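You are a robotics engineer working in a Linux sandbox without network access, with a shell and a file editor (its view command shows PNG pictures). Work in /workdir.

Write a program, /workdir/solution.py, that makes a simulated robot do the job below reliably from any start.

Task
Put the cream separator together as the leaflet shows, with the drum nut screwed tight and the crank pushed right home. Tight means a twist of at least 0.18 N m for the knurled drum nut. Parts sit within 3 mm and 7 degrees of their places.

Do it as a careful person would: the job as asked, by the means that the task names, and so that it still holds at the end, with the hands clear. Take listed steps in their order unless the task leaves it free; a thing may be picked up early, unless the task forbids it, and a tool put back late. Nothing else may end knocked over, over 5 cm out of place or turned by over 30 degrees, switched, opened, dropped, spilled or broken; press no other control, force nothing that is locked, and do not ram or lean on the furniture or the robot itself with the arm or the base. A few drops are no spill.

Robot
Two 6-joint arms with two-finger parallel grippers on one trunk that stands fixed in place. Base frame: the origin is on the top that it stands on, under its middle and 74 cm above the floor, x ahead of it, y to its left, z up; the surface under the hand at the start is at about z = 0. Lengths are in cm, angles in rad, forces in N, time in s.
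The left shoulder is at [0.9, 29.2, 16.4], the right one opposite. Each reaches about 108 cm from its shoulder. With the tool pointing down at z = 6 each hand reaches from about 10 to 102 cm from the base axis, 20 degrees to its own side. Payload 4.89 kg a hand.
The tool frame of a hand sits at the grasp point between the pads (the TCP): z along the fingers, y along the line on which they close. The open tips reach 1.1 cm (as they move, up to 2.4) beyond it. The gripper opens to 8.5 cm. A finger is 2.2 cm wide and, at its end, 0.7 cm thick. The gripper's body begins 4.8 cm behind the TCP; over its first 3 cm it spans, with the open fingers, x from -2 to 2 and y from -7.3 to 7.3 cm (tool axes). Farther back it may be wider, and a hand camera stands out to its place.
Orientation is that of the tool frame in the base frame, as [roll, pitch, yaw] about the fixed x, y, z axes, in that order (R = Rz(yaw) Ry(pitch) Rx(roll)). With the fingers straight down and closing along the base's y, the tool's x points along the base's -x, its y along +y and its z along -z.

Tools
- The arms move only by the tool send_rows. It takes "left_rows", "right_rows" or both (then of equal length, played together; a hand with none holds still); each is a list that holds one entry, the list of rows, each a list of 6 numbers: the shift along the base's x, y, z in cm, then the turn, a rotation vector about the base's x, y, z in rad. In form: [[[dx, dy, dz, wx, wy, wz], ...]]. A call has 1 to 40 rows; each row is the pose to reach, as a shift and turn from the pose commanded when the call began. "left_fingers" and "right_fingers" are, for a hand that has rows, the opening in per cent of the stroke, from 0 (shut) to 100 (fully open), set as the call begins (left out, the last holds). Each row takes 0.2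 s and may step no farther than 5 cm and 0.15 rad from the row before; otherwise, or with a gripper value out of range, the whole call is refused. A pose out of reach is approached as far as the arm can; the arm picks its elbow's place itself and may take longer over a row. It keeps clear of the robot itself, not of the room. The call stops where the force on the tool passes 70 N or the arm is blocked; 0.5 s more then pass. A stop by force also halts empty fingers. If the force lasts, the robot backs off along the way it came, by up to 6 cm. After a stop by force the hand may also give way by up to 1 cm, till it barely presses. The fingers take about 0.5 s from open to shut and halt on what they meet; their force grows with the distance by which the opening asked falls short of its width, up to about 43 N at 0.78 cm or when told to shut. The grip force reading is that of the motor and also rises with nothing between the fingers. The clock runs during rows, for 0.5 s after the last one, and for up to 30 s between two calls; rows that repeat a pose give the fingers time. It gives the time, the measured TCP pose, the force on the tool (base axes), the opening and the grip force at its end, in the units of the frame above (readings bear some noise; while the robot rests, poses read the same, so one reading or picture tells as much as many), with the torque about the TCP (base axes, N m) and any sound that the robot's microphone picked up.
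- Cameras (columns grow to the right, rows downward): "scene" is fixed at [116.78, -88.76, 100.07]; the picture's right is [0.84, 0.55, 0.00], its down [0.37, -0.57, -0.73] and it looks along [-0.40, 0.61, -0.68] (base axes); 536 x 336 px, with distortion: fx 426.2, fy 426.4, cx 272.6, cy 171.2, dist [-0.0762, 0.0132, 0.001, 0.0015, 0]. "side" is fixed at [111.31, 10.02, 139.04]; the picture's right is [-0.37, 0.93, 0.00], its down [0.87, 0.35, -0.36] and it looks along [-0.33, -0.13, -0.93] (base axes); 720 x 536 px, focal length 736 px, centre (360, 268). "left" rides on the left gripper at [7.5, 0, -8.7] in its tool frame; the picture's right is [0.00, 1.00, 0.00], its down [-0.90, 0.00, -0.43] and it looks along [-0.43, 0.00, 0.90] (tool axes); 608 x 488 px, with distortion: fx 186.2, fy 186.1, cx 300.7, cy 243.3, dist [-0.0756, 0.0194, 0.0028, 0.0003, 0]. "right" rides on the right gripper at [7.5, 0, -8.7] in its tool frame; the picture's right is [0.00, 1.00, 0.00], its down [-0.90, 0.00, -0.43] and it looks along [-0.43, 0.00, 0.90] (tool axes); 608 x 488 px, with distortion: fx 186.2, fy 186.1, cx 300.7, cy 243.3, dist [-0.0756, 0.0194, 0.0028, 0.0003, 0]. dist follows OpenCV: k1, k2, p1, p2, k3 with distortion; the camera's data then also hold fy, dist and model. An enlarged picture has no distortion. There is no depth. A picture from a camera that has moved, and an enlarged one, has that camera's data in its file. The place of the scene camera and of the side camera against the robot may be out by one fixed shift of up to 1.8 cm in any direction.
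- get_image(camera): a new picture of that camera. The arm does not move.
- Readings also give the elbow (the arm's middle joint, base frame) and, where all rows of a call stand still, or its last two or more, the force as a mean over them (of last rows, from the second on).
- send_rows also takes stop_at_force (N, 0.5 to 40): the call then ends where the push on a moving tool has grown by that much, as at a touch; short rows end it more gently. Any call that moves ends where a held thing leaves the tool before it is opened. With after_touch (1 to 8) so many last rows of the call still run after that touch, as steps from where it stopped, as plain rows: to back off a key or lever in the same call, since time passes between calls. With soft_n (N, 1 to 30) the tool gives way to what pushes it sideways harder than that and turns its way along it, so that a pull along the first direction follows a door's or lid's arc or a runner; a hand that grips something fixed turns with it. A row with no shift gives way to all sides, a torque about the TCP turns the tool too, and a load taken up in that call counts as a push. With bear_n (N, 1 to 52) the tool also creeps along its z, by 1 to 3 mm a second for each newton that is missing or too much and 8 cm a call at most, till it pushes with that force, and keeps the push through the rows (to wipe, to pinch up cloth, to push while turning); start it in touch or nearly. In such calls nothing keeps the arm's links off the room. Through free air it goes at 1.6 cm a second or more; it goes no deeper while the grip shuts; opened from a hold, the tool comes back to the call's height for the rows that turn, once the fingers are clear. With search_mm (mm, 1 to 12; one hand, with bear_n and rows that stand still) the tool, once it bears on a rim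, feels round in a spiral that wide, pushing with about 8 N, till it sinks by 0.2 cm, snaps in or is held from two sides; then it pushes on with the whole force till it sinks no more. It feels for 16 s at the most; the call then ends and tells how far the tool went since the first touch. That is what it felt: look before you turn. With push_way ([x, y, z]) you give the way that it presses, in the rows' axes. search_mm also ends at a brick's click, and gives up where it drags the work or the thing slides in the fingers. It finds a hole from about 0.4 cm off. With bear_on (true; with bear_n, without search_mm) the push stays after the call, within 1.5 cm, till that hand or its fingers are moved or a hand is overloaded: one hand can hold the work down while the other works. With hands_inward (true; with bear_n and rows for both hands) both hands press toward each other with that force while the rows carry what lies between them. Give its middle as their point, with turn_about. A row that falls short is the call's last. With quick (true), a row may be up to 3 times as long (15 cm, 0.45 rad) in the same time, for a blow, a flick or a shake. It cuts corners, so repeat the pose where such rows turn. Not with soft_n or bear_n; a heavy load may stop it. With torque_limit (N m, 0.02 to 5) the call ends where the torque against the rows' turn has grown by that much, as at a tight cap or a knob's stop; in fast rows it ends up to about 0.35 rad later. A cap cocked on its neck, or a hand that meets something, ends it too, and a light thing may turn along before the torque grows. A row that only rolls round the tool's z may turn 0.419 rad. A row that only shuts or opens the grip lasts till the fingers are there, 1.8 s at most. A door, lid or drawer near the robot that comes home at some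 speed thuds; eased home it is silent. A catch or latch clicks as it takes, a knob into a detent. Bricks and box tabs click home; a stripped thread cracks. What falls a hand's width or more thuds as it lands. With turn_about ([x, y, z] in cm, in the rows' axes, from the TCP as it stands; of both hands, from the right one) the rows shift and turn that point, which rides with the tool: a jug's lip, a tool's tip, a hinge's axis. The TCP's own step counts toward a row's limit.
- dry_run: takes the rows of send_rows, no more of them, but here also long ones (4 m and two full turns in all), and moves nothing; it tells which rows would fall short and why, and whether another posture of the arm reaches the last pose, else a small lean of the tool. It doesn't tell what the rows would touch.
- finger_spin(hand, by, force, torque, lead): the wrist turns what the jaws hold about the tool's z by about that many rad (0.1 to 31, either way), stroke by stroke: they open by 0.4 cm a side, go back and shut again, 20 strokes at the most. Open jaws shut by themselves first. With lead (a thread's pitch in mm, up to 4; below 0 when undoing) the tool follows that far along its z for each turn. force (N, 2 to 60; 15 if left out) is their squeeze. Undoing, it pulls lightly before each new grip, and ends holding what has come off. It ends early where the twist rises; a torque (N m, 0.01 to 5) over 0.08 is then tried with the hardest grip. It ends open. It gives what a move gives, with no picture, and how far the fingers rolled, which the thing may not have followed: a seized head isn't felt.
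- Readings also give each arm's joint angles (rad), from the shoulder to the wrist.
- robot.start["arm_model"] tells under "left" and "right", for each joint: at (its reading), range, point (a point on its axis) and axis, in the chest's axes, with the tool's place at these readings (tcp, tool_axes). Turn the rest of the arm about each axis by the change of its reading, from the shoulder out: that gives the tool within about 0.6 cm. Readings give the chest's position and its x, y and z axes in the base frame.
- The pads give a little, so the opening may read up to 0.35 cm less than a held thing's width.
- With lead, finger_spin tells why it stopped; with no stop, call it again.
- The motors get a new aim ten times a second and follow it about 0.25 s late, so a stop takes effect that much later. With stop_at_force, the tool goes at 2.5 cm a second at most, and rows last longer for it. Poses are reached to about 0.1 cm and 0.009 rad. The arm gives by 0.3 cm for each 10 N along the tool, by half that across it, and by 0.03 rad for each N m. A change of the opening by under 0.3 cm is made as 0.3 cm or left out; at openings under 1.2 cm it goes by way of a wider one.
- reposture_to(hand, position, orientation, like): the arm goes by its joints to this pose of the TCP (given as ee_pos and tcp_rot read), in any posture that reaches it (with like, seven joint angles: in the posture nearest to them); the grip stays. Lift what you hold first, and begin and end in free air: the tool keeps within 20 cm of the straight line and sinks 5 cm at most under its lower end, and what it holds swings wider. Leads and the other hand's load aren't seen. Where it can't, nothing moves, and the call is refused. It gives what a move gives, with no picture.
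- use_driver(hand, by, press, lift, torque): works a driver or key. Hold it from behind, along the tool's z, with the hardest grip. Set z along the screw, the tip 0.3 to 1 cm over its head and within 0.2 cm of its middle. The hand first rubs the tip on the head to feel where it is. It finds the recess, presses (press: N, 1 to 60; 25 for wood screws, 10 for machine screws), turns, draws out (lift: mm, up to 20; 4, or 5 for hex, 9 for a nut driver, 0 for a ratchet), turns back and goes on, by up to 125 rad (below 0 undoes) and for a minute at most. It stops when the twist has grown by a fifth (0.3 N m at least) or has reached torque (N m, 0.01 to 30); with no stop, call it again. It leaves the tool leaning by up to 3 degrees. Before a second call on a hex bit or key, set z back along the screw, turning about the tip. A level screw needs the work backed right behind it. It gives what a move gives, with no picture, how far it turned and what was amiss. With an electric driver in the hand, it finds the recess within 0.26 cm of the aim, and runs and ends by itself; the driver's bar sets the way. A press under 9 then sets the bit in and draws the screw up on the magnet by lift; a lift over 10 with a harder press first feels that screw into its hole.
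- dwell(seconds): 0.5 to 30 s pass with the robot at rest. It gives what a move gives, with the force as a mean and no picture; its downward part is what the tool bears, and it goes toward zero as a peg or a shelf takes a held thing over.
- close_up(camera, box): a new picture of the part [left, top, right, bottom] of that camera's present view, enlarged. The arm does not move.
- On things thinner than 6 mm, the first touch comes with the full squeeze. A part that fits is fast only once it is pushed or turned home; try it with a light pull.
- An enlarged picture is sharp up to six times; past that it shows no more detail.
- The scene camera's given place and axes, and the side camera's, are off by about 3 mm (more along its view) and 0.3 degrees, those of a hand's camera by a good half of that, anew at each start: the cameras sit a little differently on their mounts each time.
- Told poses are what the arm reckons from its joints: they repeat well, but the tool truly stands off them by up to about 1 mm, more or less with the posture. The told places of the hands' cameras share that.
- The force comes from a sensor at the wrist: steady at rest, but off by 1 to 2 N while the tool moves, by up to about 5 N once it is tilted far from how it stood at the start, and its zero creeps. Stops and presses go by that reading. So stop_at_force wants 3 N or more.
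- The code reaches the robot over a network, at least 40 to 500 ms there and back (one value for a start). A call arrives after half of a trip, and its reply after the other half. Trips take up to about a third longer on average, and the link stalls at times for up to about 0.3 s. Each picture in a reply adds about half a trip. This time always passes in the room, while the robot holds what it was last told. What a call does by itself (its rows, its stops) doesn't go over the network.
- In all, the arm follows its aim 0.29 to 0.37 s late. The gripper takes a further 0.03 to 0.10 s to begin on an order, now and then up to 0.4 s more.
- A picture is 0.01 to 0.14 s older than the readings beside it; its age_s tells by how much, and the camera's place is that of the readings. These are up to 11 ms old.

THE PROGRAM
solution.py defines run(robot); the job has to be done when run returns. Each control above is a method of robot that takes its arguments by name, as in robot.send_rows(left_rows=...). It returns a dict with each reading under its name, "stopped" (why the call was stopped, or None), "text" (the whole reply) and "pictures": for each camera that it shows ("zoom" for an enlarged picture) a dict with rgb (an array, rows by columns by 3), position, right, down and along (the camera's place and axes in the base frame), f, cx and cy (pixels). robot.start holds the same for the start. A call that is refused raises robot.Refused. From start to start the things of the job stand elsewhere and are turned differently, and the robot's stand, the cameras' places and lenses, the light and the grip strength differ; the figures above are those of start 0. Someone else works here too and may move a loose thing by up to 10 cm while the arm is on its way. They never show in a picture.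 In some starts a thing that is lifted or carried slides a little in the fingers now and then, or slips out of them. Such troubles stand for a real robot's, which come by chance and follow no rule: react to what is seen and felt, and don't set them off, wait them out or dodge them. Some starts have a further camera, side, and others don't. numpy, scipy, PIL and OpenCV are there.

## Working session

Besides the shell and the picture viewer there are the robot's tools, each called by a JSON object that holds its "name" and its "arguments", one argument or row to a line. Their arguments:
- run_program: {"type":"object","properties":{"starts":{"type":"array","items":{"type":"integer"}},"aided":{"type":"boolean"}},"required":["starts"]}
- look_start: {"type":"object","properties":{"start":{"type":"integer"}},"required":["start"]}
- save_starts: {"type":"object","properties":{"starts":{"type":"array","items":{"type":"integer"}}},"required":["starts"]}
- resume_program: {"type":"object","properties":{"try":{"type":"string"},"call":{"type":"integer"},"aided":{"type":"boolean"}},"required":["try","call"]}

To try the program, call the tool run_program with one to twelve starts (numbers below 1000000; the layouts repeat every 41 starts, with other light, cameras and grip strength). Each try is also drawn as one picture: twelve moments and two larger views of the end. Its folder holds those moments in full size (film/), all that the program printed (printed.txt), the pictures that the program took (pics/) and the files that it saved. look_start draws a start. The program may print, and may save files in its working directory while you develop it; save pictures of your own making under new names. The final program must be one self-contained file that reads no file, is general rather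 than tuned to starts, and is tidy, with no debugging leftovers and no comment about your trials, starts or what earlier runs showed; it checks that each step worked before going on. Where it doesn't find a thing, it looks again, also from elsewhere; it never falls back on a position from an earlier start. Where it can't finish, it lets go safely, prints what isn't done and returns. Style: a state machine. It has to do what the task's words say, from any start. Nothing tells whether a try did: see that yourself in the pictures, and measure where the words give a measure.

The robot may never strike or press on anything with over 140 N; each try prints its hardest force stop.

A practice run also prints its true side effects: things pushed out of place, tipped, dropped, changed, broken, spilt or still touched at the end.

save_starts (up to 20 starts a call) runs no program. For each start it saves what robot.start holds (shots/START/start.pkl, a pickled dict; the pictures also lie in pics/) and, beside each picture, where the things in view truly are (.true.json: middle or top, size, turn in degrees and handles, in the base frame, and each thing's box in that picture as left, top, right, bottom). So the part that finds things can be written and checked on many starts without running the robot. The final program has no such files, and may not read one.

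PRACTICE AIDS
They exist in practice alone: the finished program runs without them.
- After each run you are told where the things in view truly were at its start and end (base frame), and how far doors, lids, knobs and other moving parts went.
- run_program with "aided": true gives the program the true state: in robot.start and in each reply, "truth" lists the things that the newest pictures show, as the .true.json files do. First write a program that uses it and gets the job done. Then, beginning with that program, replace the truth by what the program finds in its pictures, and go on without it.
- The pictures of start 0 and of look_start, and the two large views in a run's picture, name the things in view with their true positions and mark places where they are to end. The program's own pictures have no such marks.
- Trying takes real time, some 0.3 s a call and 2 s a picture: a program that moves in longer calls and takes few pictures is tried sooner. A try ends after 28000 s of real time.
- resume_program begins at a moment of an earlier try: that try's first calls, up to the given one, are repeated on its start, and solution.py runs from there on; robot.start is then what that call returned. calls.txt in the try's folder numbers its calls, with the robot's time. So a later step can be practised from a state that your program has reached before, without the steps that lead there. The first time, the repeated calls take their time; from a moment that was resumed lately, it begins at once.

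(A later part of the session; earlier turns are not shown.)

{"name": "run_program", "arguments": {
  "starts": [0,12],
  "aided": true
}}

```text
start 0: the program ran to its end; ended at 749 s after 283 calls; force stops 0; side effects: none; picture: runs/028_start0/film.png
truly, at the start (base frame, cm): separator stand middle [50.5, 7.9, 5.2], turned -86.0 degrees; drum bottom middle [29.4, -34.7, 4.9], turned 5.0 degrees; drum seal middle [39.4, -30.2, 1.9], turned 90.0 degrees; milk distributor middle [39.4, -21.8, 3.1], turned 90.0 degrees; cone disc middle [69.4, -41.7, 1.3], turned -25.0 degrees; cone disc middle [64.6, -30.2, 2.5], turned 90.0 degrees; cone disc middle [64.6, -21.8, 2.5], turned 90.0 degrees; cone disc middle [63.3, -3.6, 0.8], turned 178.0 degrees; cone disc middle [60.8, -42.4, 1.6], turned 70.0 degrees; cone disc middle [56.2, -30.2, 2.5], turned 90.0 degrees; cone disc middle [56.2, -21.8, 2.5], turned 90.0 degrees; brass cone middle [66.8, 5.6, 1.1], turned 143.0 degrees; drum hood middle [39.4, -13.4, 4.0], turned 90.0 degrees; milk float middle [47.5, -27.5, 1.8], turned -82.0 degrees; milk stopper middle [47.8, -21.8, 4.6], turned 90.0 degrees; separator crank middle [47.9, -13.5, 1.8], turned 90.0 degrees
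truly, at the end (base frame, cm): separator stand middle [50.5, 7.9, 5.2], turned -86.0 degrees; drum bottom middle [29.4, -34.7, 4.9], turned 5.0 degrees; drum seal middle [39.4, -30.2, 1.9], turned 90.0 degrees; milk distributor middle [39.4, -21.8, 3.1], turned 90.0 degrees; cone disc middle [69.4, -41.7, 1.3], turned -25.0 degrees; cone disc middle [64.6, -30.2, 2.5], turned 90.0 degrees; cone disc middle [64.6, -21.8, 2.5], turned 90.0 degrees; cone disc middle [63.3, -3.6, 0.8], turned 178.0 degrees; cone disc middle [60.8, -42.4, 1.6], turned 70.0 degrees; cone disc middle [56.2, -30.2, 2.5], turned 90.0 degrees; cone disc middle [56.2, -21.8, 2.5], turned 90.0 degrees; brass cone middle [66.8, 5.6, 1.1], turned 143.0 degrees; drum hood middle [39.4, -13.4, 4.0], turned 90.0 degrees; milk float middle [50.6, 10.3, 18.1], turned -57.0 degrees; milk stopper middle [50.8, 10.2, 22.5], turned 153.0 degrees; separator crank middle [64.1, 30.7, 3.5], turned -10.0 degrees
.2, 2.4] cpu 0.6
CHOOSE crank left t=476 c198
      plan left cost 1.79 lean 32 [61.14, 33.06, 3.88] j [-0.3, 0.4, 2.3, 3.1, 1.2, 2.4] cpu 0.0
SEARCH crank left t=476 c198
    c199  {left_fingers: 100.0} -> [56.97, 31.95, 41.95] w8.50 F[0.0, -0.3, 0.2] T[0.04, 0.01, -0.02]  
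    c204  {left_fingers: 100.0} -> [53.03, 9.03, 42.09] w8.50 F[0.0, -0.1, 0.9] T[0.0, 0.04, -0.02]  
    c210  {right_fingers: 100.0} -> [56.98, -31.98, 41.97] w8.50 F[0.2, -0.6, 0.1] T[0.09, 0.02, 0.02]  
    c215  {right_fingers: 100.0} -> [53.04, -9.0, 42.07] w8.50 F[-0.1, -0.5, 0.1] T[0.06, -0.01, 0.02]  
crank: not found
    missing ['crank']
CHOOSE crank right t=519 c219
      plan right cost 1.79 lean 32 [61.14, 33.06, 3.88] j [-0.3, 0.4, 2.3, 3.1, 1.2, 2.4] cpu 0.0
SEARCH crank right t=519 c219
    c220  {right_fingers: 100.0} -> [49.94, -26.04, 41.95] w8.50 F[-0.2, 0.1, 0.0] T[-0.01, -0.04, 0.02]  
    c225  {right_fingers: 100.0} -> [45.98, -3.01, 42.01] w8.50 F[0.0, -0.7, 0.2] T[0.1, 0.01, 0.03]  
    c231  {left_fingers: 100.0} -> [50.0, 26.0, 42.0] w8.50 F[0.6, -0.2, 0.6] T[0.03, 0.1, -0.02]  
    c236  {left_fingers: 100.0} -> [45.94, 2.98, 42.02] w8.50 F[0.6, 0.0, 0.8] T[0.01, 0.1, -0.02]  
crank: not found
    missing ['crank']
CHOOSE crank left t=586 c240
      plan left cost 1.79 lean 32 [61.14, 33.06, 3.88] j [-0.3, 0.4, 2.3, 3.1, 1.2, 2.4] cpu 0.0
SEARCH crank left t=586 c240
    c241  {left_fingers: 100.0} -> [63.05, 37.02, 42.05] w8.50 F[0.7, -0.7, 0.9] T[0.12, 0.12, -0.01]  
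    c246  {left_fingers: 100.0} -> [59.01, 13.97, 41.95] w8.50 F[0.0, -0.1, 0.2] T[0.03, 0.04, -0.02]  
    c252  {right_fingers: 100.0} -> [63.01, -37.02, 41.99] w8.50 F[0.6, -0.4, 0.1] T[0.07, 0.08, 0.01]  
    c257  {right_fingers: 100.0} -> [59.04, -14.01, 42.05] w8.50 F[0.2, -0.3, 0.0] T[0.07, 0.03, 0.02]  
crank: not found
    missing ['crank']
CHOOSE crank right t=654 c261
      plan right cost 1.79 lean 32 [61.14, 33.06, 3.88] j [-0.3, 0.4, 2.3, 3.1, 1.2, 2.4] cpu 0.0
SEARCH crank right t=654 c261
    c262  {right_fingers: 100.0} -> [63.95, -25.02, 41.93] w8.50 F[0.2, -0.3, 0.0] T[0.03, 0.06, 0.02]  
    c267  {right_fingers: 100.0} -> [59.99, -1.92, 42.0] w8.50 F[0.3, -0.8, 0.3] T[0.11, 0.06, 0.04]  
    c273  {left_fingers: 100.0} -> [63.95, 24.94, 41.96] w8.50 F[0.4, 0.0, 0.8] T[0.0, 0.09, 0.0]  
    c278  {left_fingers: 100.0} -> [60.0, 2.02, 42.02] w8.50 F[0.3, 0.0, 0.7] T[0.01, 0.08, -0.02]  
crank: not found
    missing ['crank']
FINISH crank left t=722 c282
Not put on: crank

start 12: the program ran to its end; ended at 642 s after 259 calls; force stops 0; side effects: none; picture: runs/028_start12/film.png
truly, at the start (base frame, cm): separator stand middle [44.9, 9.5, 5.2], turned 88.0 degrees; drum bottom middle [30.6, -35.8, 5.7], turned -42.0 degrees; drum seal middle [34.4, -25.2, 1.9], turned 90.0 degrees; milk distributor middle [34.4, -16.8, 3.1], turned 90.0 degrees; cone disc middle [64.8, -35.6, 1.4], turned 125.0 degrees; cone disc middle [59.6, -25.2, 2.5], turned 90.0 degrees; cone disc middle [59.6, -16.8, 2.5], turned 90.0 degrees; cone disc middle [57.9, 19.8, 0.8], turned -62.0 degrees; cone disc middle [51.2, -33.6, 2.5], turned 90.0 degrees; cone disc middle [51.2, -25.2, 2.5], turned 90.0 degrees; cone disc middle [51.2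, -16.8, 2.5], turned 90.0 degrees; brass cone middle [55.8, 10.1, 1.1], turned -177.0 degrees; drum hood middle [34.4, -8.4, 4.0], turned 90.0 degrees; milk float middle [43.6, -31.0, 1.8], turned 160.0 degrees; milk stopper middle [41.3, -19.9, 1.4], turned 73.0 degrees; separator crank middle [42.9, -8.5, 1.8], turned 90.0 degrees
truly, at the end (base frame, cm): separator stand middle [44.9, 9.5, 5.2], turned 88.0 degrees; drum bottom middle [30.7, -35.9, 5.7], turned -43.0 degrees; drum seal middle [34.6, -25.3, 1.9], turned 90.0 degrees; milk distributor middle [34.6, -16.9, 3.1], turned 90.0 degrees; cone disc middle [65.7, -36.0, 1.3], turned 132.0 degrees; cone disc middle [59.7, -25.4, 2.5], turned 90.0 degrees; cone disc middle [59.8, -17.0, 2.5], turned 90.0 degrees; cone disc middle [57.9, 19.8, 0.8], turned -62.0 degrees; cone disc middle [51.3, -33.8, 2.5], turned 90.0 degrees; cone disc middle [51.3, -25.4, 2.5], turned 90.0 degrees; cone disc middle [51.4, -17.0, 2.5], turned 90.0 degrees; brass cone middle [55.8, 10.1, 1.1], turned -177.0 degrees; drum hood middle [34.6, -8.5, 4.0], turned 90.0 degrees; milk float middle [44.6, 7.2, 18.1], turned -159.0 degrees; milk stopper middle [44.6, 7.3, 23.5], turned 81.0 degrees; separator crank middle [65.4, 1.1, 2.7], turned 60.0 degrees
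 2.95] j [0.2, 1.1, 0.8, 1.3, 1.1, -2.5] cpu 2.2
APPROACH crank right t=602 c245
    c246  {right_fingers: 35.29} -> [72.31, -2.67, 7.02] w3.04 F[-0.8, -2.1, 2.4] T[0.09, -0.24, -0.15]  hardest press of base, trunk or arm so far: 76 N
      fit crank s0.45 n270 d[0.05, 0.02, -0.06] -> [68.57, -0.4, 0.3] y150 t72.6 err [-0.01, 0.05, -0.01] t72 #81
    c248  {} -> [64.33, -6.35, 7.08] w3.04 F[-0.4, -1.4, 2.3] T[-0.04, 0.01, 0.01]  hardest press of base, trunk or arm so far: 76 N
      fit crank s0.50 n562 d[0.08, -0.07, 0.03] -> [68.66, -0.47, 0.33] y148 t72.3 err [0.07, 0.0, 0.01] t72 #82
      plan right cost 2.97 lean 42 [69.28, -0.84, 2.92] j [0.2, 1.0, 0.8, 1.3, 1.1, -2.5] cpu 1.5
GRIP crank right t=611 c249
    c250  {right_fingers: 35.29} -> [71.03, -1.93, 5.07] w3.04 F[-1.3, -2.1, 2.5] T[0.08, -0.31, -0.19]  hardest press of base, trunk or arm so far: 76 N
    c251  {stop_at_force: 4.0} -> [69.28, -0.84, 2.96] w3.04 F[-0.5, -2.2, 2.7] T[0.07, -0.22, -0.15]  hardest press of base, trunk or arm so far: 76 N
    c252  {right_fingers: 0.0} -> [69.28, -0.84, 2.97] w2.01 F[-0.3, -2.4, 2.8] T[0.08, -0.23, -0.16]  hardest press of base, trunk or arm so far: 76 N
    c253  {} -> [69.26, -0.85, 5.43] w2.01 F[-1.2, -2.6, 1.8] T[0.1, -0.32, -0.24] load [68.64, -0.48, 2.79] y148 t72.2 hardest press of base, trunk or arm so far: 76 N
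CARRY crank right t=623 c253
      plan right cost 0.77 lean 30 [45.12, 19.54, 9.13] j [0.9, 1.0, 0.8, 1.3, 1.9, -0.6] cpu 0.2
SET_DOWN crank right t=623 c253
    c254  {} -> [63.6, -2.29, 5.1] w2.01 F[0.1, -2.1, 1.1] T[0.08, 0.1, 0.13] load [63.96, -1.63, 2.47] y60 t72.8 hardest press of base, trunk or arm so far: 76 N
      fit crank s0.68 n130 d[0.22, 0.21, 0.02] -> [64.18, -1.42, 2.49] y61 t73.0 err [0.12, 0.11, 0.01] t73 #83
    c256  {stop_at_force: 3.0} -> [63.26, -2.48, 2.96] w2.01 F[-0.4, -1.3, 1.7] T[0.03, 0.01, 0.03] load [63.85, -1.62, 0.35] y60 t73.0 hardest press of base, trunk or arm so far: 76 N
    c257  {right_fingers: 35.29} -> [63.26, -2.48, 2.96] w3.00 F[-0.4, -1.3, 1.4] T[0.09, 0.0, 0.05] load [63.85, -1.62, 0.35] y60 t73.0 hardest press of base, trunk or arm so far: 76 N
    c258  {} -> [61.53, -5.45, 6.64] w3.00 F[-0.4, -1.4, 1.4] T[0.05, 0.01, 0.04]  hardest press of base, trunk or arm so far: 76 N
crank: put down to be taken anew
FINISH crank right t=636 c258
    c259  {} -> [42.03, -58.03, 42.01] w3.00 F[0.8, -0.3, 0.1] T[0.04, 0.12, -0.01]  hardest press of base, trunk or arm so far: 76 N
Not put on: crank
```

```bash
cd /workdir; ls dev; wc -l dev/*.py; grep -E "SHORT|SITS" runs/028_start{0,12}/printed.txt
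```

```text
_all.py
a_geom.py
b_parts.py
b_table.py
c_vis.py
d_arm.py
e1.py
e10.py
e11.py
e12.py
e13.py
e14.py
e15.py
e16.py
e17.py
e18.py
e2.py
e3.py
e4.py
e5.py
e6.py
e7.py
e8.py
e9.py
e_hand.py
ed.py
f_find.py
g_leaf.py
g_more.py
g_parts.py
g_plan.py
g_stand.py
geofit.py
h_job.py
lg.sh
lib0.py
mk.sh
ortho.py
t1.py
t_arm.py
t_det.py
t_det2.py
t_fix.py
t_mos.py
t_mos2.py
t_plan.py
t_seat.py
t_stat.py
t_v.py
t_why.py
ut.py
x_lib.py
y_k.py
y_seat.py
y_skip.py
z_dev.py
  1832 dev/_all.py
   255 dev/a_geom.py
    98 dev/b_parts.py
   130 dev/b_table.py
   156 dev/c_vis.py
    62 dev/d_arm.py
    14 dev/e1.py
    33 dev/e10.py
    19 dev/e11.py
    13 dev/e12.py
    14 dev/e13.py
    12 dev/e14.py
    28 dev/e15.py
    10 dev/e16.py
    19 dev/e17.py
    34 dev/e18.py
    21 dev/e2.py
    25 dev/e3.py
    43 dev/e4.py
    19 dev/e5.py
     8 dev/e6.py
    41 dev/e7.py
    11 dev/e8.py
    13 dev/e9.py
   132 dev/e_hand.py
     4 dev/ed.py
   239 dev/f_find.py
    15 dev/g_leaf.py
    37 dev/g_more.py
    48 dev/g_parts.py
   225 dev/g_plan.py
    13 dev/g_stand.py
    51 dev/geofit.py
   527 dev/h_job.py
    67 dev/lib0.py
    15 dev/ortho.py
    11 dev/t1.py
    13 dev/t_arm.py
    31 dev/t_det.py
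    25 dev/t_det2.py
    18 dev/t_fix.py
    11 dev/t_mos.py
    15 dev/t_mos2.py
    60 dev/t_plan.py
    11 dev/t_seat.py
    14 dev/t_stat.py
    24 dev/t_v.py
    31 dev/t_why.py
    42 dev/ut.py
    74 dev/x_lib.py
     1 dev/y_k.py
    18 dev/y_seat.py
     5 dev/y_skip.py
    48 dev/z_dev.py
  4735 total
runs/028_start0/printed.txt:SHORT steel spout 6 0.52 [0.0, 0.08, 5.92]
runs/028_start0/printed.txt:SHORT steel spout 15 0.49 [0.01, 0.13, 5.89]
runs/028_start0/printed.txt:SHORT steel spout 25 0.35 [0.03, 0.15, 5.75]
runs/028_start0/printed.txt:SITS True
runs/028_start0/printed.txt:SHORT cream spout 6 0.24 [0.02, -0.02, 11.02]
runs/028_start0/printed.txt:SHORT cream spout 15 0.24 [0.02, -0.04, 11.02]
runs/028_start0/printed.txt:SHORT cream spout 25 0.23 [0.03, -0.02, 11.01]
runs/028_start0/printed.txt:SITS True
runs/028_start0/printed.txt:SHORT float chamber 6 -0.11 [-0.01, 0.06, 16.1]
runs/028_start0/printed.txt:SHORT float chamber 15 -0.11 [-0.0, 0.07, 16.1]
runs/028_start0/printed.txt:SHORT float chamber 25 -0.11 [-0.01, 0.07, 16.1]
runs/028_start0/printed.txt:SITS True
runs/028_start0/printed.txt:SHORT float 6 -0.01 [-0.01, -0.05, 17.1]
runs/028_start0/printed.txt:SHORT float 15 -0.01 [-0.02, -0.04, 17.1]
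runs/028_start0/printed.txt:SHORT float 25 -0.02 [-0.03, -0.03, 17.09]
runs/028_start0/printed.txt:SITS True
runs/028_start0/printed.txt:SHORT tank 6 -0.03 [0.04, -0.01, 18.57]
runs/028_start0/printed.txt:SHORT tank 15 -0.04 [0.04, 0.0, 18.56]
runs/028_start0/printed.txt:SHORT tank 25 -0.04 [0.04, 0.03, 18.56]
runs/028_start0/printed.txt:SITS True
runs/028_start0/printed.txt:SHORT stopper 6 -0.33 [0.04, -0.09, 19.23]
runs/028_start0/printed.txt:SHORT stopper 15 -0.33 [0.04, -0.09, 19.23]
runs/028_start0/printed.txt:SHORT stopper 25 -0.37 [0.0, 0.04, 19.19]
runs/028_start0/printed.txt:SITS False
runs/028_start12/printed.txt:SHORT steel spout 6 0.59 [-0.0, -0.02, 5.99]
runs/028_start12/printed.txt:SHORT steel spout 15 0.56 [0.01, -0.05, 5.96]
runs/028_start12/printed.txt:SHORT steel spout 25 0.21 [-0.02, -0.02, 5.61]
runs/028_start12/printed.txt:SITS False
runs/028_start12/printed.txt:SHORT cream spout 6 0.44 [0.02, -0.04, 11.06]
runs/028_start12/printed.txt:SHORT cream spout 15 0.43 [0.0, -0.04, 11.05]
runs/028_start12/printed.txt:SHORT cream spout 25 0.05 [-0.08, -0.05, 10.67]
runs/028_start12/printed.txt:SITS False
runs/028_start12/printed.txt:SHORT float chamber 6 0.22 [0.04, -0.02, 16.1]
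runs/028_start12/printed.txt:SHORT float chamber 15 0.22 [0.04, -0.03, 16.09]
runs/028_start12/printed.txt:SHORT float chamber 25 -0.08 [0.05, -0.12, 15.79]
runs/028_start12/printed.txt:SITS False
runs/028_start12/printed.txt:SHORT float 6 0.31 [-0.01, -0.02, 17.11]
runs/028_start12/printed.txt:SHORT float 15 0.31 [-0.0, -0.02, 17.11]
runs/028_start12/printed.txt:SHORT float 25 0.21 [0.02, -0.03, 17.01]
runs/028_start12/printed.txt:SITS True
runs/028_start12/printed.txt:SHORT tank 6 0.07 [-0.0, 0.07, 18.58]
runs/028_start12/printed.txt:SHORT tank 15 0.07 [-0.0, 0.06, 18.58]
runs/028_start12/printed.txt:SHORT tank 25 -0.1 [-0.02, -0.04, 18.41]
runs/028_start12/printed.txt:SITS True
runs/028_start12/printed.txt:SHORT stopper 6 0.14 [0.07, 0.03, 19.55]
runs/028_start12/printed.txt:SHORT stopper 15 0.13 [0.08, -0.0, 19.54]
runs/028_start12/printed.txt:SHORT stopper 25 0.1 [0.13, -0.12, 19.51]
runs/028_start12/printed.txt:SITS True
```

```bash
cd /workdir/dev; cat a_geom.py b_parts.py b_table.py
```

```text
"""Puts the cream separator together as its leaflet shows.

Lengths are in cm, angles in rad, forces in N, all in the robot's base frame.
"""
import copy
import enum
import functools
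import itertools

import cv2
import numpy as np
from scipy.spatial import ConvexHull, cKDTree
from scipy.spatial.transform import Rotation

# ---------------------------------------------------------------- geometry

X, Y, Z = np.eye(3)
DOWN = np.diag([-1.0, 1.0, -1.0])  # the tool's axes with the fingers straight down


def unit(v):
    v = np.asarray(v, float)
    return v / np.maximum(np.linalg.norm(v, axis=-1, keepdims=True), 1e-12)


def wrap(angle, period=2 * np.pi):
    return (angle + period / 2) % period - period / 2


def heading(v):
    return float(np.arctan2(v[1], v[0]))


def level(angle):
    """The level unit vector with this heading."""
    return np.array([np.cos(angle), np.sin(angle), 0.0])


def turn(rotvec):
    return cv2.Rodrigues(np.asarray(rotvec, float).reshape(3, 1))[0]


def rotvec_of(R):
    return Rotation.from_matrix(R).as_rotvec()


def swing(a, b):
    """The smallest turn that takes direction a to direction b."""
    a, b = unit(a), unit(b)
    axis = np.cross(a, b)
    if np.linalg.norm(axis) < 1e-9:
        axis = np.cross(a, X if abs(a[0]) < 0.9 else Y)
    return turn(unit(axis) * np.arctan2(np.linalg.norm(np.cross(a, b)), a @ b))


class Pose:
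    """A rigid placement: position p and axes R."""

    def __init__(self, p=(0, 0, 0), R=np.eye(3)):
        self.p, self.R = np.array(p, float), np.array(R, float)

    def __matmul__(self, other):
        return Pose(self.p + self.R @ other.p, self.R @ other.R)

    def __call__(self, points):
        return np.asarray(points, float) @ self.R.T + self.p

    def inv(self):
        return Pose(-self.R.T @ self.p, self.R.T)

    def shifted(self, d):
        return Pose(self.p + d, self.R)

    def turned(self, R, about=None):
        about = self.p if about is None else np.asarray(about, float)
        return Pose(about + R @ (self.p - about), R @ self.R)

    def toward(self, other, share):
        return Pose(self.p + share * (other.p - self.p), turn(share * rotvec_of(other.R @ self.R.T)) @ self.R)

    @property
    def axis(self):
        return self.R[:, 2]

    @property
    def yaw(self):
        return heading(self.R[:, 0])

    @property
    def tilt(self):
        return float(np.arccos(np.clip(self.R[2, 2], -1, 1)))


def upright(p, yaw=0.0):
    return Pose(p, turn(Z * yaw))


# ------------------------------------------------------------------ shapes

class Lathe:
    """A turned body. Its outline (r, z) runs with the material on its left."""

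    def __init__(self, outline, place=None, plain=()):
        self.outline = o = np.array(outline, float)
        self.place = place or Pose()
        self.a, self.b = o[:-1], o[1:]
        d = unit(self.b - self.a)
        self.normal = np.c_[d[:, 1], -d[:, 0]]
        closed = np.allclose(o[0], o[-1])
        self.rims = []
        for i in range(len(o) - closed):
            before = self.normal[i - 1] if i or closed else self.normal[0]
            after = self.normal[min(i, len(d) - 1)]
            if o[i, 0] > 0 and i not in plain:
                self.rims.append((*o[i], *unit(before + after)))

    def edges(self, eye, step):
        """Points, directions and outward normals of the rims and of the contours seen from eye."""
        found = []
        for r, z, nr, nz in self.rims:
            n = int(np.clip(2 * np.pi * r / step, 16, 72))
            t = (np.arange(n) + 0.5) * 2 * np.pi / n
            c, s, one = np.cos(t), np.sin(t), np.ones(n)
            found.append(np.c_[r * c, r * s, z * one, -s, c, 0 * one, nr * c, nr * s, nz * one])
        far, side = np.hypot(eye[0], eye[1]), heading(eye)
        for a, b, (nr, nz) in zip(self.a, self.b, self.normal):
            length = np.linalg.norm(b - a)
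            cosine = (nr * a[0] + nz * (a[1] - eye[2])) / (nr * far) if nr > 0.05 and far > 1e-6 else 2
            if abs(cosine) < 1 and length > step * 0.6:
                n = int(np.clip(length / step, 1, 24))
                r, z = (a + (b - a) * ((np.arange(n) + 0.5) / n)[:, None]).T
                dr, dz = (b - a) / length
                for t in side + np.arccos(cosine) * np.array([-1, 1]):
                    c, s = np.cos(t), np.sin(t)
                    found.append(np.c_[r * c, r * s, z, np.tile([dr * c, dr * s, dz, nr * c, nr * s, nz], (n, 1))])
        return np.vstack(found) if found else np.zeros((0, 9))

    def hides(self, points, eye):
        """Whether this body lies between each point and the eye."""
        p, d = points[:, :, None], (eye - points)[:, :, None]
        (r0, z0), (r1, z1) = self.a.T, self.b.T
        flat = np.abs(z1 - z0) < 1e-6
        with np.errstate(all="ignore"):
            t = (z0 - p[:, 2]) / d[:, 2]
            r = np.hypot(p[:, 0] + t * d[:, 0], p[:, 1] + t * d[:, 1])
            hit = flat & (t > 0) & (t < 1) & ((r - r0) * (r - r1) <= 0)
            k = (r1 - r0) / np.where(flat, 1, z1 - z0)
            m, n = r0 + k * (p[:, 2] - z0), k * d[:, 2]
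            A = d[:, 0] ** 2 + d[:, 1] ** 2 - n * n
            B = p[:, 0] * d[:, 0] + p[:, 1] * d[:, 1] - m * n
            root = np.sqrt(B * B - A * (p[:, 0] ** 2 + p[:, 1] ** 2 - m * m))
            for t in ((-B - root) / A, (-B + root) / A):
                z = p[:, 2] + t * d[:, 2]
                hit |= ~flat & (t > 0) & (t < 1) & ((z - z0) * (z - z1) <= 0)
        return hit.any(axis=1)

    def distance(self, points):
        """From each point to the body's surface."""
        q = np.c_[np.hypot(points[:, 0], points[:, 1]), points[:, 2]][:, None]
        d = self.b - self.a
        share = np.clip(((q - self.a) * d).sum(2) / (d * d).sum(1), 0, 1)
        return np.linalg.norm(q - self.a - share[:, :, None] * d, axis=2).min(axis=1)

    def skin(self, step):
        """Points spread over the surface."""
        found = []
        for a, b in zip(self.a, self.b):
            for r, z in np.linspace(a, b, int(np.linalg.norm(b - a) / step) + 2)[:-1]:
                t = np.linspace(0, 2 * np.pi, max(int(2 * np.pi * r / step), 6), endpoint=False)
                found.append(np.c_[r * np.cos(t), r * np.sin(t), np.full(len(t), z)])
        return np.vstack(found)


class Block:
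    """A box between two corners. trim shortens the edges where the real corners are rounded."""

    def __init__(self, low, high, place=None, trim=0.0):
        self.low, self.high = np.minimum(low, high).astype(float), np.maximum(low, high).astype(float)
        self.place, self.trim = place or Pose(), trim

    def edges(self, eye, step):
        found = [np.zeros((0, 9))]
        for k in range(3):
            i, j = (k + 1) % 3, (k + 2) % 3
            length = self.high[k] - self.low[k] - 2 * self.trim
            if length <= 0:
                continue
            n = int(np.clip(length / step, 2, 30))
            for si, sj in ((-1, -1), (-1, 1), (1, -1), (1, 1)):
                e = np.zeros((n, 9))
                e[:, k] = self.low[k] + self.trim + length * (np.arange(n) + 0.5) / n
                e[:, i] = self.high[i] if si > 0 else self.low[i]
                e[:, j] = self.high[j] if sj > 0 else self.low[j]
                e[:, [3 + k, 6 + i, 6 + j]] = 1, si * 0.7, sj * 0.7
                found.append(e)
        return np.vstack(found)

    def hides(self, points, eye):
        with np.errstate(all="ignore"):
            t0, t1 = (self.low - points) / (eye - points), (self.high - points) / (eye - points)
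        near, far = np.minimum(t0, t1).max(axis=1), np.maximum(t0, t1).min(axis=1)
        return (near < far) & (far > 0) & (near < 1)

    def distance(self, points):
        return np.linalg.norm(np.maximum(np.maximum(self.low - points, points - self.high), 0), axis=1)

    def skin(self, step):
        axes = [np.linspace(a, b, int((b - a) / step) + 2) for a, b in zip(self.low, self.high)]
        points = np.stack(np.meshgrid(*axes), -1).reshape(-1, 3)
        return points[((points == self.low) | (points == self.high)).any(axis=1)]


class Shape:
    """A rigid thing made of lathes and blocks."""

    def __init__(self, *pieces):
        self.pieces = pieces
        self.points = np.vstack([piece.place(piece.skin(0.5)) for piece in pieces])
        self.hull = self.points[ConvexHull(self.points).vertices]
        self.middle = (self.points.min(axis=0) + self.points.max(axis=0)) / 2
        self.radius = float(np.linalg.norm(self.points - self.middle, axis=1).max())

    def joined(self, other, pose):
        """This shape with another fixed to it at pose."""
        pieces = [copy.copy(piece) for piece in other.pieces]
        for piece in pieces:
            piece.place = pose @ piece.place
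        return Shape(*self.pieces, *pieces)

    def hides(self, pose, points, eye):
        hidden = np.zeros(len(points), bool)
        sight, gap = unit(eye - points), pose(self.middle) - points
        near = np.linalg.norm(np.cross(gap, sight), axis=1) < self.radius + 0.1
        for piece in self.pieces if near.any() else ():
            back = (pose @ piece.place).inv()
            hidden[near] |= piece.hides(back(points[near]), back(eye))
        return hidden

    def distance(self, pose, points):
        return np.min([piece.distance((pose @ piece.place).inv()(points)) for piece in self.pieces], axis=0)

    def edges(self, pose, eye, step, others=()):
        """Points and directions (in the thing's frame) of the edges that an eye sees."""
        points, ways, lifted = [], [], []
        for piece in self.pieces:
            e = piece.edges((pose @ piece.place).inv()(eye), step)
            points.append(piece.place(e[:, :3]))
            ways.append(e[:, 3:6] @ piece.place.R.T)
            lifted.append(pose(piece.place(e[:, :3] + 0.012 * e[:, 6:])))
        points, ways, lifted = np.vstack(points), np.vstack(ways), np.vstack(lifted)
        seen = ~self.hides(pose, lifted, eye)
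        for shape, where in others:
            seen[seen] = ~shape.hides(where, lifted[seen], eye)
        return points[seen], ways[seen]


# ------------------------------------------------------------------- parts
# A part's origin is the middle of its underside, z its axis.

ALONG_X = turn(Y * np.pi / 2)


def rod(a, b, radius):
    a, b = np.array(a, float), np.array(b, float)
    length = np.linalg.norm(b - a)
    return Lathe([(0, 0), (radius, 0), (radius, length), (0, length)], Pose(a, swing(Z, b - a)), plain=(1, 2))


def link(a, b, width, thickness):
    """A flat bar between two points (y, z) of the gripper."""
    a, b = np.r_[0, a], np.r_[0, b]
    return Block((-width / 2, -thickness / 2, -0.5), (width / 2, thickness / 2, np.linalg.norm(b - a) + 0.5),
                 Pose(a, turn(-X * np.arctan2(b[1] - a[1], b[2] - a[2]))))


def tip_reach(opening):
    """How far the finger tips stand beyond the TCP."""
    return -3.3 + float(np.sqrt(5.72 ** 2 - (opening / 2 - 0.6) ** 2))


@functools.lru_cache(maxsize=None)
def gripper_shape(opening):
    half, tip, shut = opening / 2, tip_reach(opening), 1 - opening / 8.5
    pieces = [Block((-2, -3.7, -8), (2, 3.7, -6)), Block((-2, -2.2, -6), (2, 2.2, -4.8)),
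              Block((-4.5, -2, -12.5), (-2, 2, -8.3)), Block((3, -1.6, -12.5), (9.8, 1.6, -9.2)),
              Lathe([(0, -19), (4, -19), (4, -13), (3.8, -7.5), (0, -7.5)])]
    for s in (-1, 1):
        pieces += [Block((-1.1, s * half, tip - 3.75), (1.1, s * (half + 0.7), tip)),
                   Block((-0.8, s * (half + 0.7), tip - 4.4), (0.8, s * (half + 1.35), tip - 0.6)),
                   link((s * (half + 0.75), tip - 4.45), (s * (half + 2.55), tip - 5.1), 2.7, 1.1),
                   link((s * 1.32, -7.75), (s * (half + 0.75), tip - 4.45), 3.8, 1.1),
                   link((s * (half + 2.55), tip - 5.1), (s * (6.3 - 0.75 * shut), -8.7 + 2.4 * shut), 2.2, 1.2)]
    return Shape(*pieces)


def gripper(opening):
    return gripper_shape(round(float(np.clip(opening, 0, 8.5)), 1))


SEAT_LEVEL = 5.4  # of the stand's steel plate
SHAFT_LEVEL = 7.5  # of the crank shaft
SHAFT_END = 10.9

STAND = Shape(
    Lathe([(4.6, 1.4), (4.6, 5.0), (4.65, 5.0), (4.65, SEAT_LEVEL), (3.98, SEAT_LEVEL), (3.98, 6.3), (3.82, 6.5),
           (3.68, 6.5), (3.68, SEAT_LEVEL), (0, SEAT_LEVEL)], plain=(0, 1)),
    Block((-0.5, -0.5, SEAT_LEVEL), (0.5, 0.5, 6.7)),
    Block((8.6, -0.5, SHAFT_LEVEL - 0.5), (SHAFT_END, 0.5, SHAFT_LEVEL + 0.5)),
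    Lathe([(0, 5.6), (2.8, 5.9), (2.8, 8.4), (0, 8.8)], Pose((0, 0, SHAFT_LEVEL), ALONG_X)),
    Block((5.75, -1.77, 1.4), (8.45, 1.77, 5.4)),
    Block((-6.4, -6.2, 0.2), (8.8, 6.2, 1.35), trim=1.8))
DRUM = Shape(
    Lathe([(0, 1.5), (3.1, 1.5), (3.1, 1.8), (2.47, 1.8), (2.47, 2.02), (2.3, 2.2), (0.6, 2.2), (0.6, 9.62),
           (0.48, 9.8), (0, 9.8)]),
    Block((-1.27, -1.27, 0), (1.27, 1.27, 1.5)))
SEAL = Shape(Lathe([(2.54, 0), (3.05, 0), (3.05, 0.4), (2.54, 0.4), (2.54, 0)]))
DISTRIBUTOR = Shape(Lathe([(0.76, 0), (2.15, 0), (2.15, 0.08), (0.97, 1.2), (0.85, 1.2), (0.85, 4.5), (0.77, 4.6),
                           (0.64, 4.6), (0.64, 0.12), (0.76, 0)]))
DISC = Shape(Lathe([(2.36, 0), (2.6, 0), (1.3, 1.28), (1.3, 1.42), (1.14, 1.61), (0.915, 1.61), (0.915, 1.22),
                    (1.22, 1.22), (2.36, 0)]))
BRASS_CONE = Shape(Lathe([(2.36, 0), (2.6, 0), (1.31, 1.27), (1.31, 1.42), (1.0, 1.42), (1.0, 2.2), (0.66, 2.2),
                          (0.66, 1.25), (1.22, 1.25), (2.36, 0)]))
HOOD = Shape(Lathe([(2.83, 0), (3, 0), (3, 4), (1.5, 5.5), (1.5, 6.3), (0.65, 6.3), (0.65, 6.15), (2.73, 3.9),
                    (2.73, 0.15), (2.83, 0)], plain=(7,)))
NUT = Shape(Lathe([(0.63, 0), (1.5, 0), (1.5, 1.0), (1.45, 1.1), (0.63, 1.1), (0.63, 0)], plain=(2,)))
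STEEL_SPOUT = Shape(
    Lathe([(4.11, 0), (4.3, 0), (4.3, 5), (3.95, 5), (3.95, 5.6), (3.79, 5.8), (3.65, 5.8), (3.65, 5), (4.01, 4.7),
           (4.01, 0.15), (4.11, 0)], plain=(8,)),
    rod((4.2, 0, 3.5), (9.15, 0, 2.95), 0.65), rod((9.15, 0, 2.95), (10, 0, 2), 0.65))
CREAM_SPOUT = Shape(
    Lathe([(4.11, 0), (4.3, 0), (4.3, 3.55), (2.42, 4.85), (2.42, 5.92), (2.18, 5.92), (2.06, 5.77), (2.06, 4.85),
           (4.01, 3.45), (4.01, 0.15), (4.11, 0)], plain=(8,)),
    rod((4.2, 0, 2.6), (9.15, 0, 2.05), 0.68), rod((9.15, 0, 2.05), (10.1, 0, 1), 0.68))
CHAMBER = Shape(Lathe([(0, 0), (1.85, 0), (2.03, 0.3), (2.03, 0.7), (2.9, 0.7), (2.9, 3.18), (2.78, 3.3), (2.6, 3.3),
                       (2.6, 1), (0, 1)], plain=(2,)))
FLOAT = Shape(Lathe([(0, 0), (2.05, 0), (2.2, 0.15), (2.2, 0.82), (2.05, 1.02), (0.6, 1.02), (0.6, 1.9), (0.5, 2),
                     (0, 2)]))
TANK = Shape(Lathe([(0, 0.8), (3.05, 0.8), (3.11, 0), (3.35, 0), (3.35, 0.8), (6.28, 2.73), (6.7, 6.2), (6.83, 6.4),
                    (6.67, 6.6), (6.5, 6.35), (6.08, 2.78), (3.08, 1), (0.9, 1), (0.9, 2.6), (0.62, 2.6), (0.62, 1),
                    (0, 1)], plain=(6, 8)))
STOPPER = Shape(Lathe([(0, 0), (0.33, 0), (0.5, 0.3), (0.5, 6.3)]), Block((-1.7, -0.57, 6.3), (1.7, 0.57, 7.5), trim=0.15))
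# The crank's origin is the mouth of its socket; x runs out along the shaft, z from the handle to the hub.
CRANK = Shape(Block((0, -1, -1), (2.4, 1, 1)), Block((1.5, -0.55, -5.85), (2.4, 0.55, -1), trim=0.15),
              Lathe([(0, 0), (0.7, 0), (1, 0.45), (1, 3.75), (0.7, 4.2), (0, 4.2)], Pose((2.4, 0, -5), ALONG_X), plain=(2, 3)))
PEG = [(0.95, 0.8), (0.95, 2.9), (0.72, 2.9), (0.72, 3.3), (0, 3.3)]
PEDESTAL = Shape(Lathe([(2.64, 0.8), (2.64, 1.7), (2.08, 1.7), (2.08, 2.1), (0, 2.1)]))  # the seal's, at the tray's origin
HOLDER = np.array([8.4, 8.4, 0.8])  # the foot of the stopper's holder
TRAY = Shape(
    Block((-4.25, -12.65, 0), (29.45, 21.05, 0.8)), Block((-0.42, -8.82, 0.8), (0.42, -7.98, 1.7)),
    Block(HOLDER - [1.12, 1.12, 0], HOLDER + [1.12, 1.12, 1.6]),
    *[Lathe(PEG, Pose((x, y, 0))) for x in (16.8, 25.2) for y in (-8.4, 0, 8.4, 16.8)])
MAT = Shape(Block((-16.85, -12.45, 0), (16.85, 12.45, 0.8)))
LEAFLET = Shape(Block((-0.3, -21, 0.2), (0, 21, 30.2), Pose(R=turn(-Y * np.pi / 6))))


class Grip:
    """A way to hold a part: the point between the pads, and the part's width there.

    The fingers close along the x of frame (the part's own, if left out). They and the point are turned about its z
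    by one of spins, and lean about the closing line to either side by one of leans. bites tell where on the pads the point may lie: how far
    from their middle line and from their ends. gap is the room left on each side when they are open, ask the
    opening that is asked to hold the part. The hand comes and goes along its fingers, unless the grip is plumb.
    """

    def __init__(self, point, width, bites, leans=(0,), spins=range(0, 180, 15), gap=0.5, ask=0.0, cost=0.0,
                 frame=Pose(), plumb=False):
        self.point, self.width, self.frame, self.plumb = np.array(point, float), width, frame, plumb
        self.bites = sorted({(side * aside, deep) for aside, deep in bites for side in (-1, 1)})
        self.leans, self.spins = np.radians(np.union1d(leans, np.negative(leans))), np.radians(spins)
        self.open, self.ask, self.cost = min(width + 2 * gap, 8.5), ask, cost

    def way_out(self, tool):
        return Z if self.plumb else -tool.axis

    def holds(self):
        """Each pose of the tool in the part's frame, with what it costs."""
        found = []
        for spin, lean, flip, (aside, deep) in itertools.product(self.spins, self.leans, (1, -1), self.bites):
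            R = turn(Z * spin) @ turn(X * lean) @ np.c_[flip * Y, flip * X, -Z]
            tool = Pose(turn(Z * spin) @ self.point - R @ [aside, 0, tip_reach(self.width) - deep], R)
            found.append((self.cost + abs(lean) + 0.4 * abs(aside), self.frame @ tool))
        return found


class Part:
    """A kind of thing: its shape and colour, how it is wont to rest, and its grips.

    tilts are its turns about its own x as it is found, rests the turns in which to put it down, best first. period
    is the turn about its axis that leaves it looking the same (0 for a turned part). A thing with a round core is
    found by that core first.
    """

    def __init__(self, name, shape, colour="plain", grips=(), count=1, tilts=(0,), rests=(np.eye(3),), period=0.0,
                 cored=False):
        self.name, self.shape, self.colour, self.grips, self.count = name, shape, colour, grips, count
        self.tilts, self.rests, self.period = np.radians(tilts), rests, period
        self.core = Shape(shape.pieces[0]) if cored else None


FULL = 2 * np.pi
SLANTS = (15, 30, 45, 55, 65, 80, 95, 110)
LYING = turn(X * np.pi / 2)
ON_SOCKET = turn(-Y * np.arctan2(4.85, 1.5))  # the crank stands on its socket's mouth and its arm's end
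CORNERS = [(0, 0.8), (0.55, 0.55), (0.8, 0.3)]

stand = Part("stand", STAND, "any", period=FULL, cored=True)
tray = Part("tray", TRAY, period=FULL)
mat = Part("mat", MAT, period=np.pi)
leaflet = Part("leaflet", LEAFLET, period=FULL)
pedestal = Part("pedestal", PEDESTAL)
FIXTURES = [tray, mat, leaflet, pedestal]

drum = Part("drum bottom", DRUM, tilts=(0, 40, 107), grips=[
    Grip((0, 0, 8.3), 1.2, [(0, 1.5)]), Grip((0, 0, 5.5), 1.2, CORNERS[:2], SLANTS, cost=0.5)])
WALL = dict(point=(2.82, 0, 0.06), width=0.5, bites=[(1.1, 0)], leans=(45,), gap=0.4, plumb=True)
seal = Part("seal", SEAL, "red", grips=[Grip(**WALL, spins=range(0, 360, 30))])
RAISED_WALL = [Grip(**WALL, spins=(0,)), Grip(**WALL, spins=(-15, 15), cost=0.5)]
ON_RIM = [Grip((3.42, 0, 0.5), 0, [(0, 0)], spins=(0,), gap=0), Grip((0, 3.82, 0.5), 0, [(0, 0)], spins=(-90,), gap=0)]
distributor = Part("distributor", DISTRIBUTOR, grips=[
    Grip((0, 0, 3.8), 1.7, [(0, 0.8)]), Grip((0, 0, 3.0), 1.7, CORNERS, SLANTS, cost=0.5)])
disc = Part("cone disc", DISC, count=7, grips=[
    Grip((0, 0, 1.35), 2.6, [(0, 0.4)], ask=2.2),
    Grip((0, 0, 0), 5.2, CORNERS, SLANTS + (125,), ask=4.8, cost=2)])
brass_cone = Part("brass cone", BRASS_CONE, "brass", grips=[
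    Grip((0, 0, 1.85), 2.0, [(0, 0.35)]),
    Grip((0, 0, 0), 5.2, CORNERS, SLANTS + (125,), ask=4.8, cost=2)])
hood = Part("hood", HOOD, grips=[
    Grip((0, 0, 5.9), 3.0, [(0, 0.35)]), Grip((0, 0, 3.0), 6.0, [(0, 0.8)], (0,) + SLANTS, cost=1)])
nut = Part("drum nut", NUT, "brass", grips=[Grip((0, 0, 0.6), 2.9, [(0, 0.35)])])
steel_spout = Part("steel spout", STEEL_SPOUT, period=FULL, cored=True, grips=[Grip((0, 0, 5.35), 7.9, [(0, 0.25)])])
cream_spout = Part("cream spout", CREAM_SPOUT, period=FULL, cored=True, grips=[Grip((0, 0, 5.45), 4.85, [(0, 0.5)])])
chamber = Part("float chamber", CHAMBER, grips=[Grip((0, 0, 2.4), 5.8, [(0, 0.8)], (0,) + SLANTS)])
milk_float = Part("float", FLOAT, grips=[
    Grip((0, 0, 1.55), 1.2, [(0, 0.38)], gap=0.3),
    Grip((0, 0, 0.5), 4.4, CORNERS, SLANTS + (125,), cost=2)])
tank = Part("tank", TANK, grips=[Grip((0, 0, 2.0), 1.8, [(0, 0.7)])])
stopper = Part("stopper", STOPPER, "dark", tilts=(90,), rests=[LYING], period=np.pi, grips=[
    Grip((0, 0, 6.9), 3.4, [(0, 0.45), (0.75, 0.35), (0.8, 0.25)], (0,) + SLANTS, (0,), gap=0.4),
    *[Grip((0, 0, z), 1.0, [(0, 0.35), (0.8, 0.25)], SLANTS, (0,), gap=0.4, cost=0.5) for z in (2.5, 3.5, 4.5)],
    Grip((0, 0, 6.9), 1.14, [(0, 0.5)], spins=(90,), cost=0.3)])
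crank = Part("crank", CRANK, "red", tilts=(90, -90), rests=[ON_SOCKET, LYING, LYING.T], period=FULL, grips=[
    Grip((0, -1.4, 0), 2.0, [(0, 0.7)], (20, 30, 40, 50, 60), (90,)),
    *[Grip((0, 0, z), 2.0, CORNERS[:2], range(30, 155, 15), (0,), frame=Pose((2.4, 0, -5), ALONG_X)) for z in (2.0, 3.0)],
    Grip((1.2, 0, 0), 2.4, CORNERS[:2], range(45, 140, 15), (0,), cost=1)])
PARTS = [drum, seal, distributor, disc, brass_cone, hood, nut, steel_spout, cream_spout, chamber, milk_float, tank,
         stopper, crank]


class Step:
    """One step of the leaflet: where a part sits in the stand's frame, and how it gets there.

    It comes along way from a distance of travel, takes hold at a distance of mouth and is let go at a distance of
    drop. It is then pressed with press, and the wrist must be free to turn clockwise by sweep.
    """

    def __init__(self, part, place, travel, mouth, yaw=0.0, way=Z, drop=0.0, press=0.0, sweep=0.0):
        self.part, self.seat = part, upright(place, np.radians(yaw))
        self.travel, self.mouth, self.way, self.drop, self.press, self.sweep = travel, mouth, way, drop, press, sweep


SHAFT_TOP = 15.6  # of the seated drum bottom


def over_shaft(part, height, **how):
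    return Step(part, Z * height, SHAFT_TOP + 0.7 - height, SHAFT_TOP - height, **how)


STEPS = [
    Step(drum, Z * 5.8, 1.8, 0.9, sweep=2.0),
    over_shaft(seal, 7.6, drop=0.4),
    over_shaft(distributor, 8.0),
    *[over_shaft(disc, 8.1 + 0.5 * k) for k in range(disc.count)],
    over_shaft(brass_cone, 11.6),
    over_shaft(hood, 8.0, press=10),
    over_shaft(nut, 14.35, drop=0.9, sweep=4.0),
    Step(steel_spout, Z * SEAT_LEVEL, 11.0, 1.1, yaw=195, press=12),
    Step(cream_spout, Z * 10.4, 6.0, 0.8, yaw=280, press=12),
    Step(chamber, Z * 15.6, 1.6, 0.7, press=10),
    Step(milk_float, Z * 16.6, 3.0, 2.3),
    Step(tank, Z * 18.1, 1.8, 0.8, press=10),
    Step(stopper, Z * 19.1, 2.6, 1.6, press=5),
    Step(crank, (8.8, 0, SHAFT_LEVEL), 3.0, 2.1, way=X, drop=1.2)]
```

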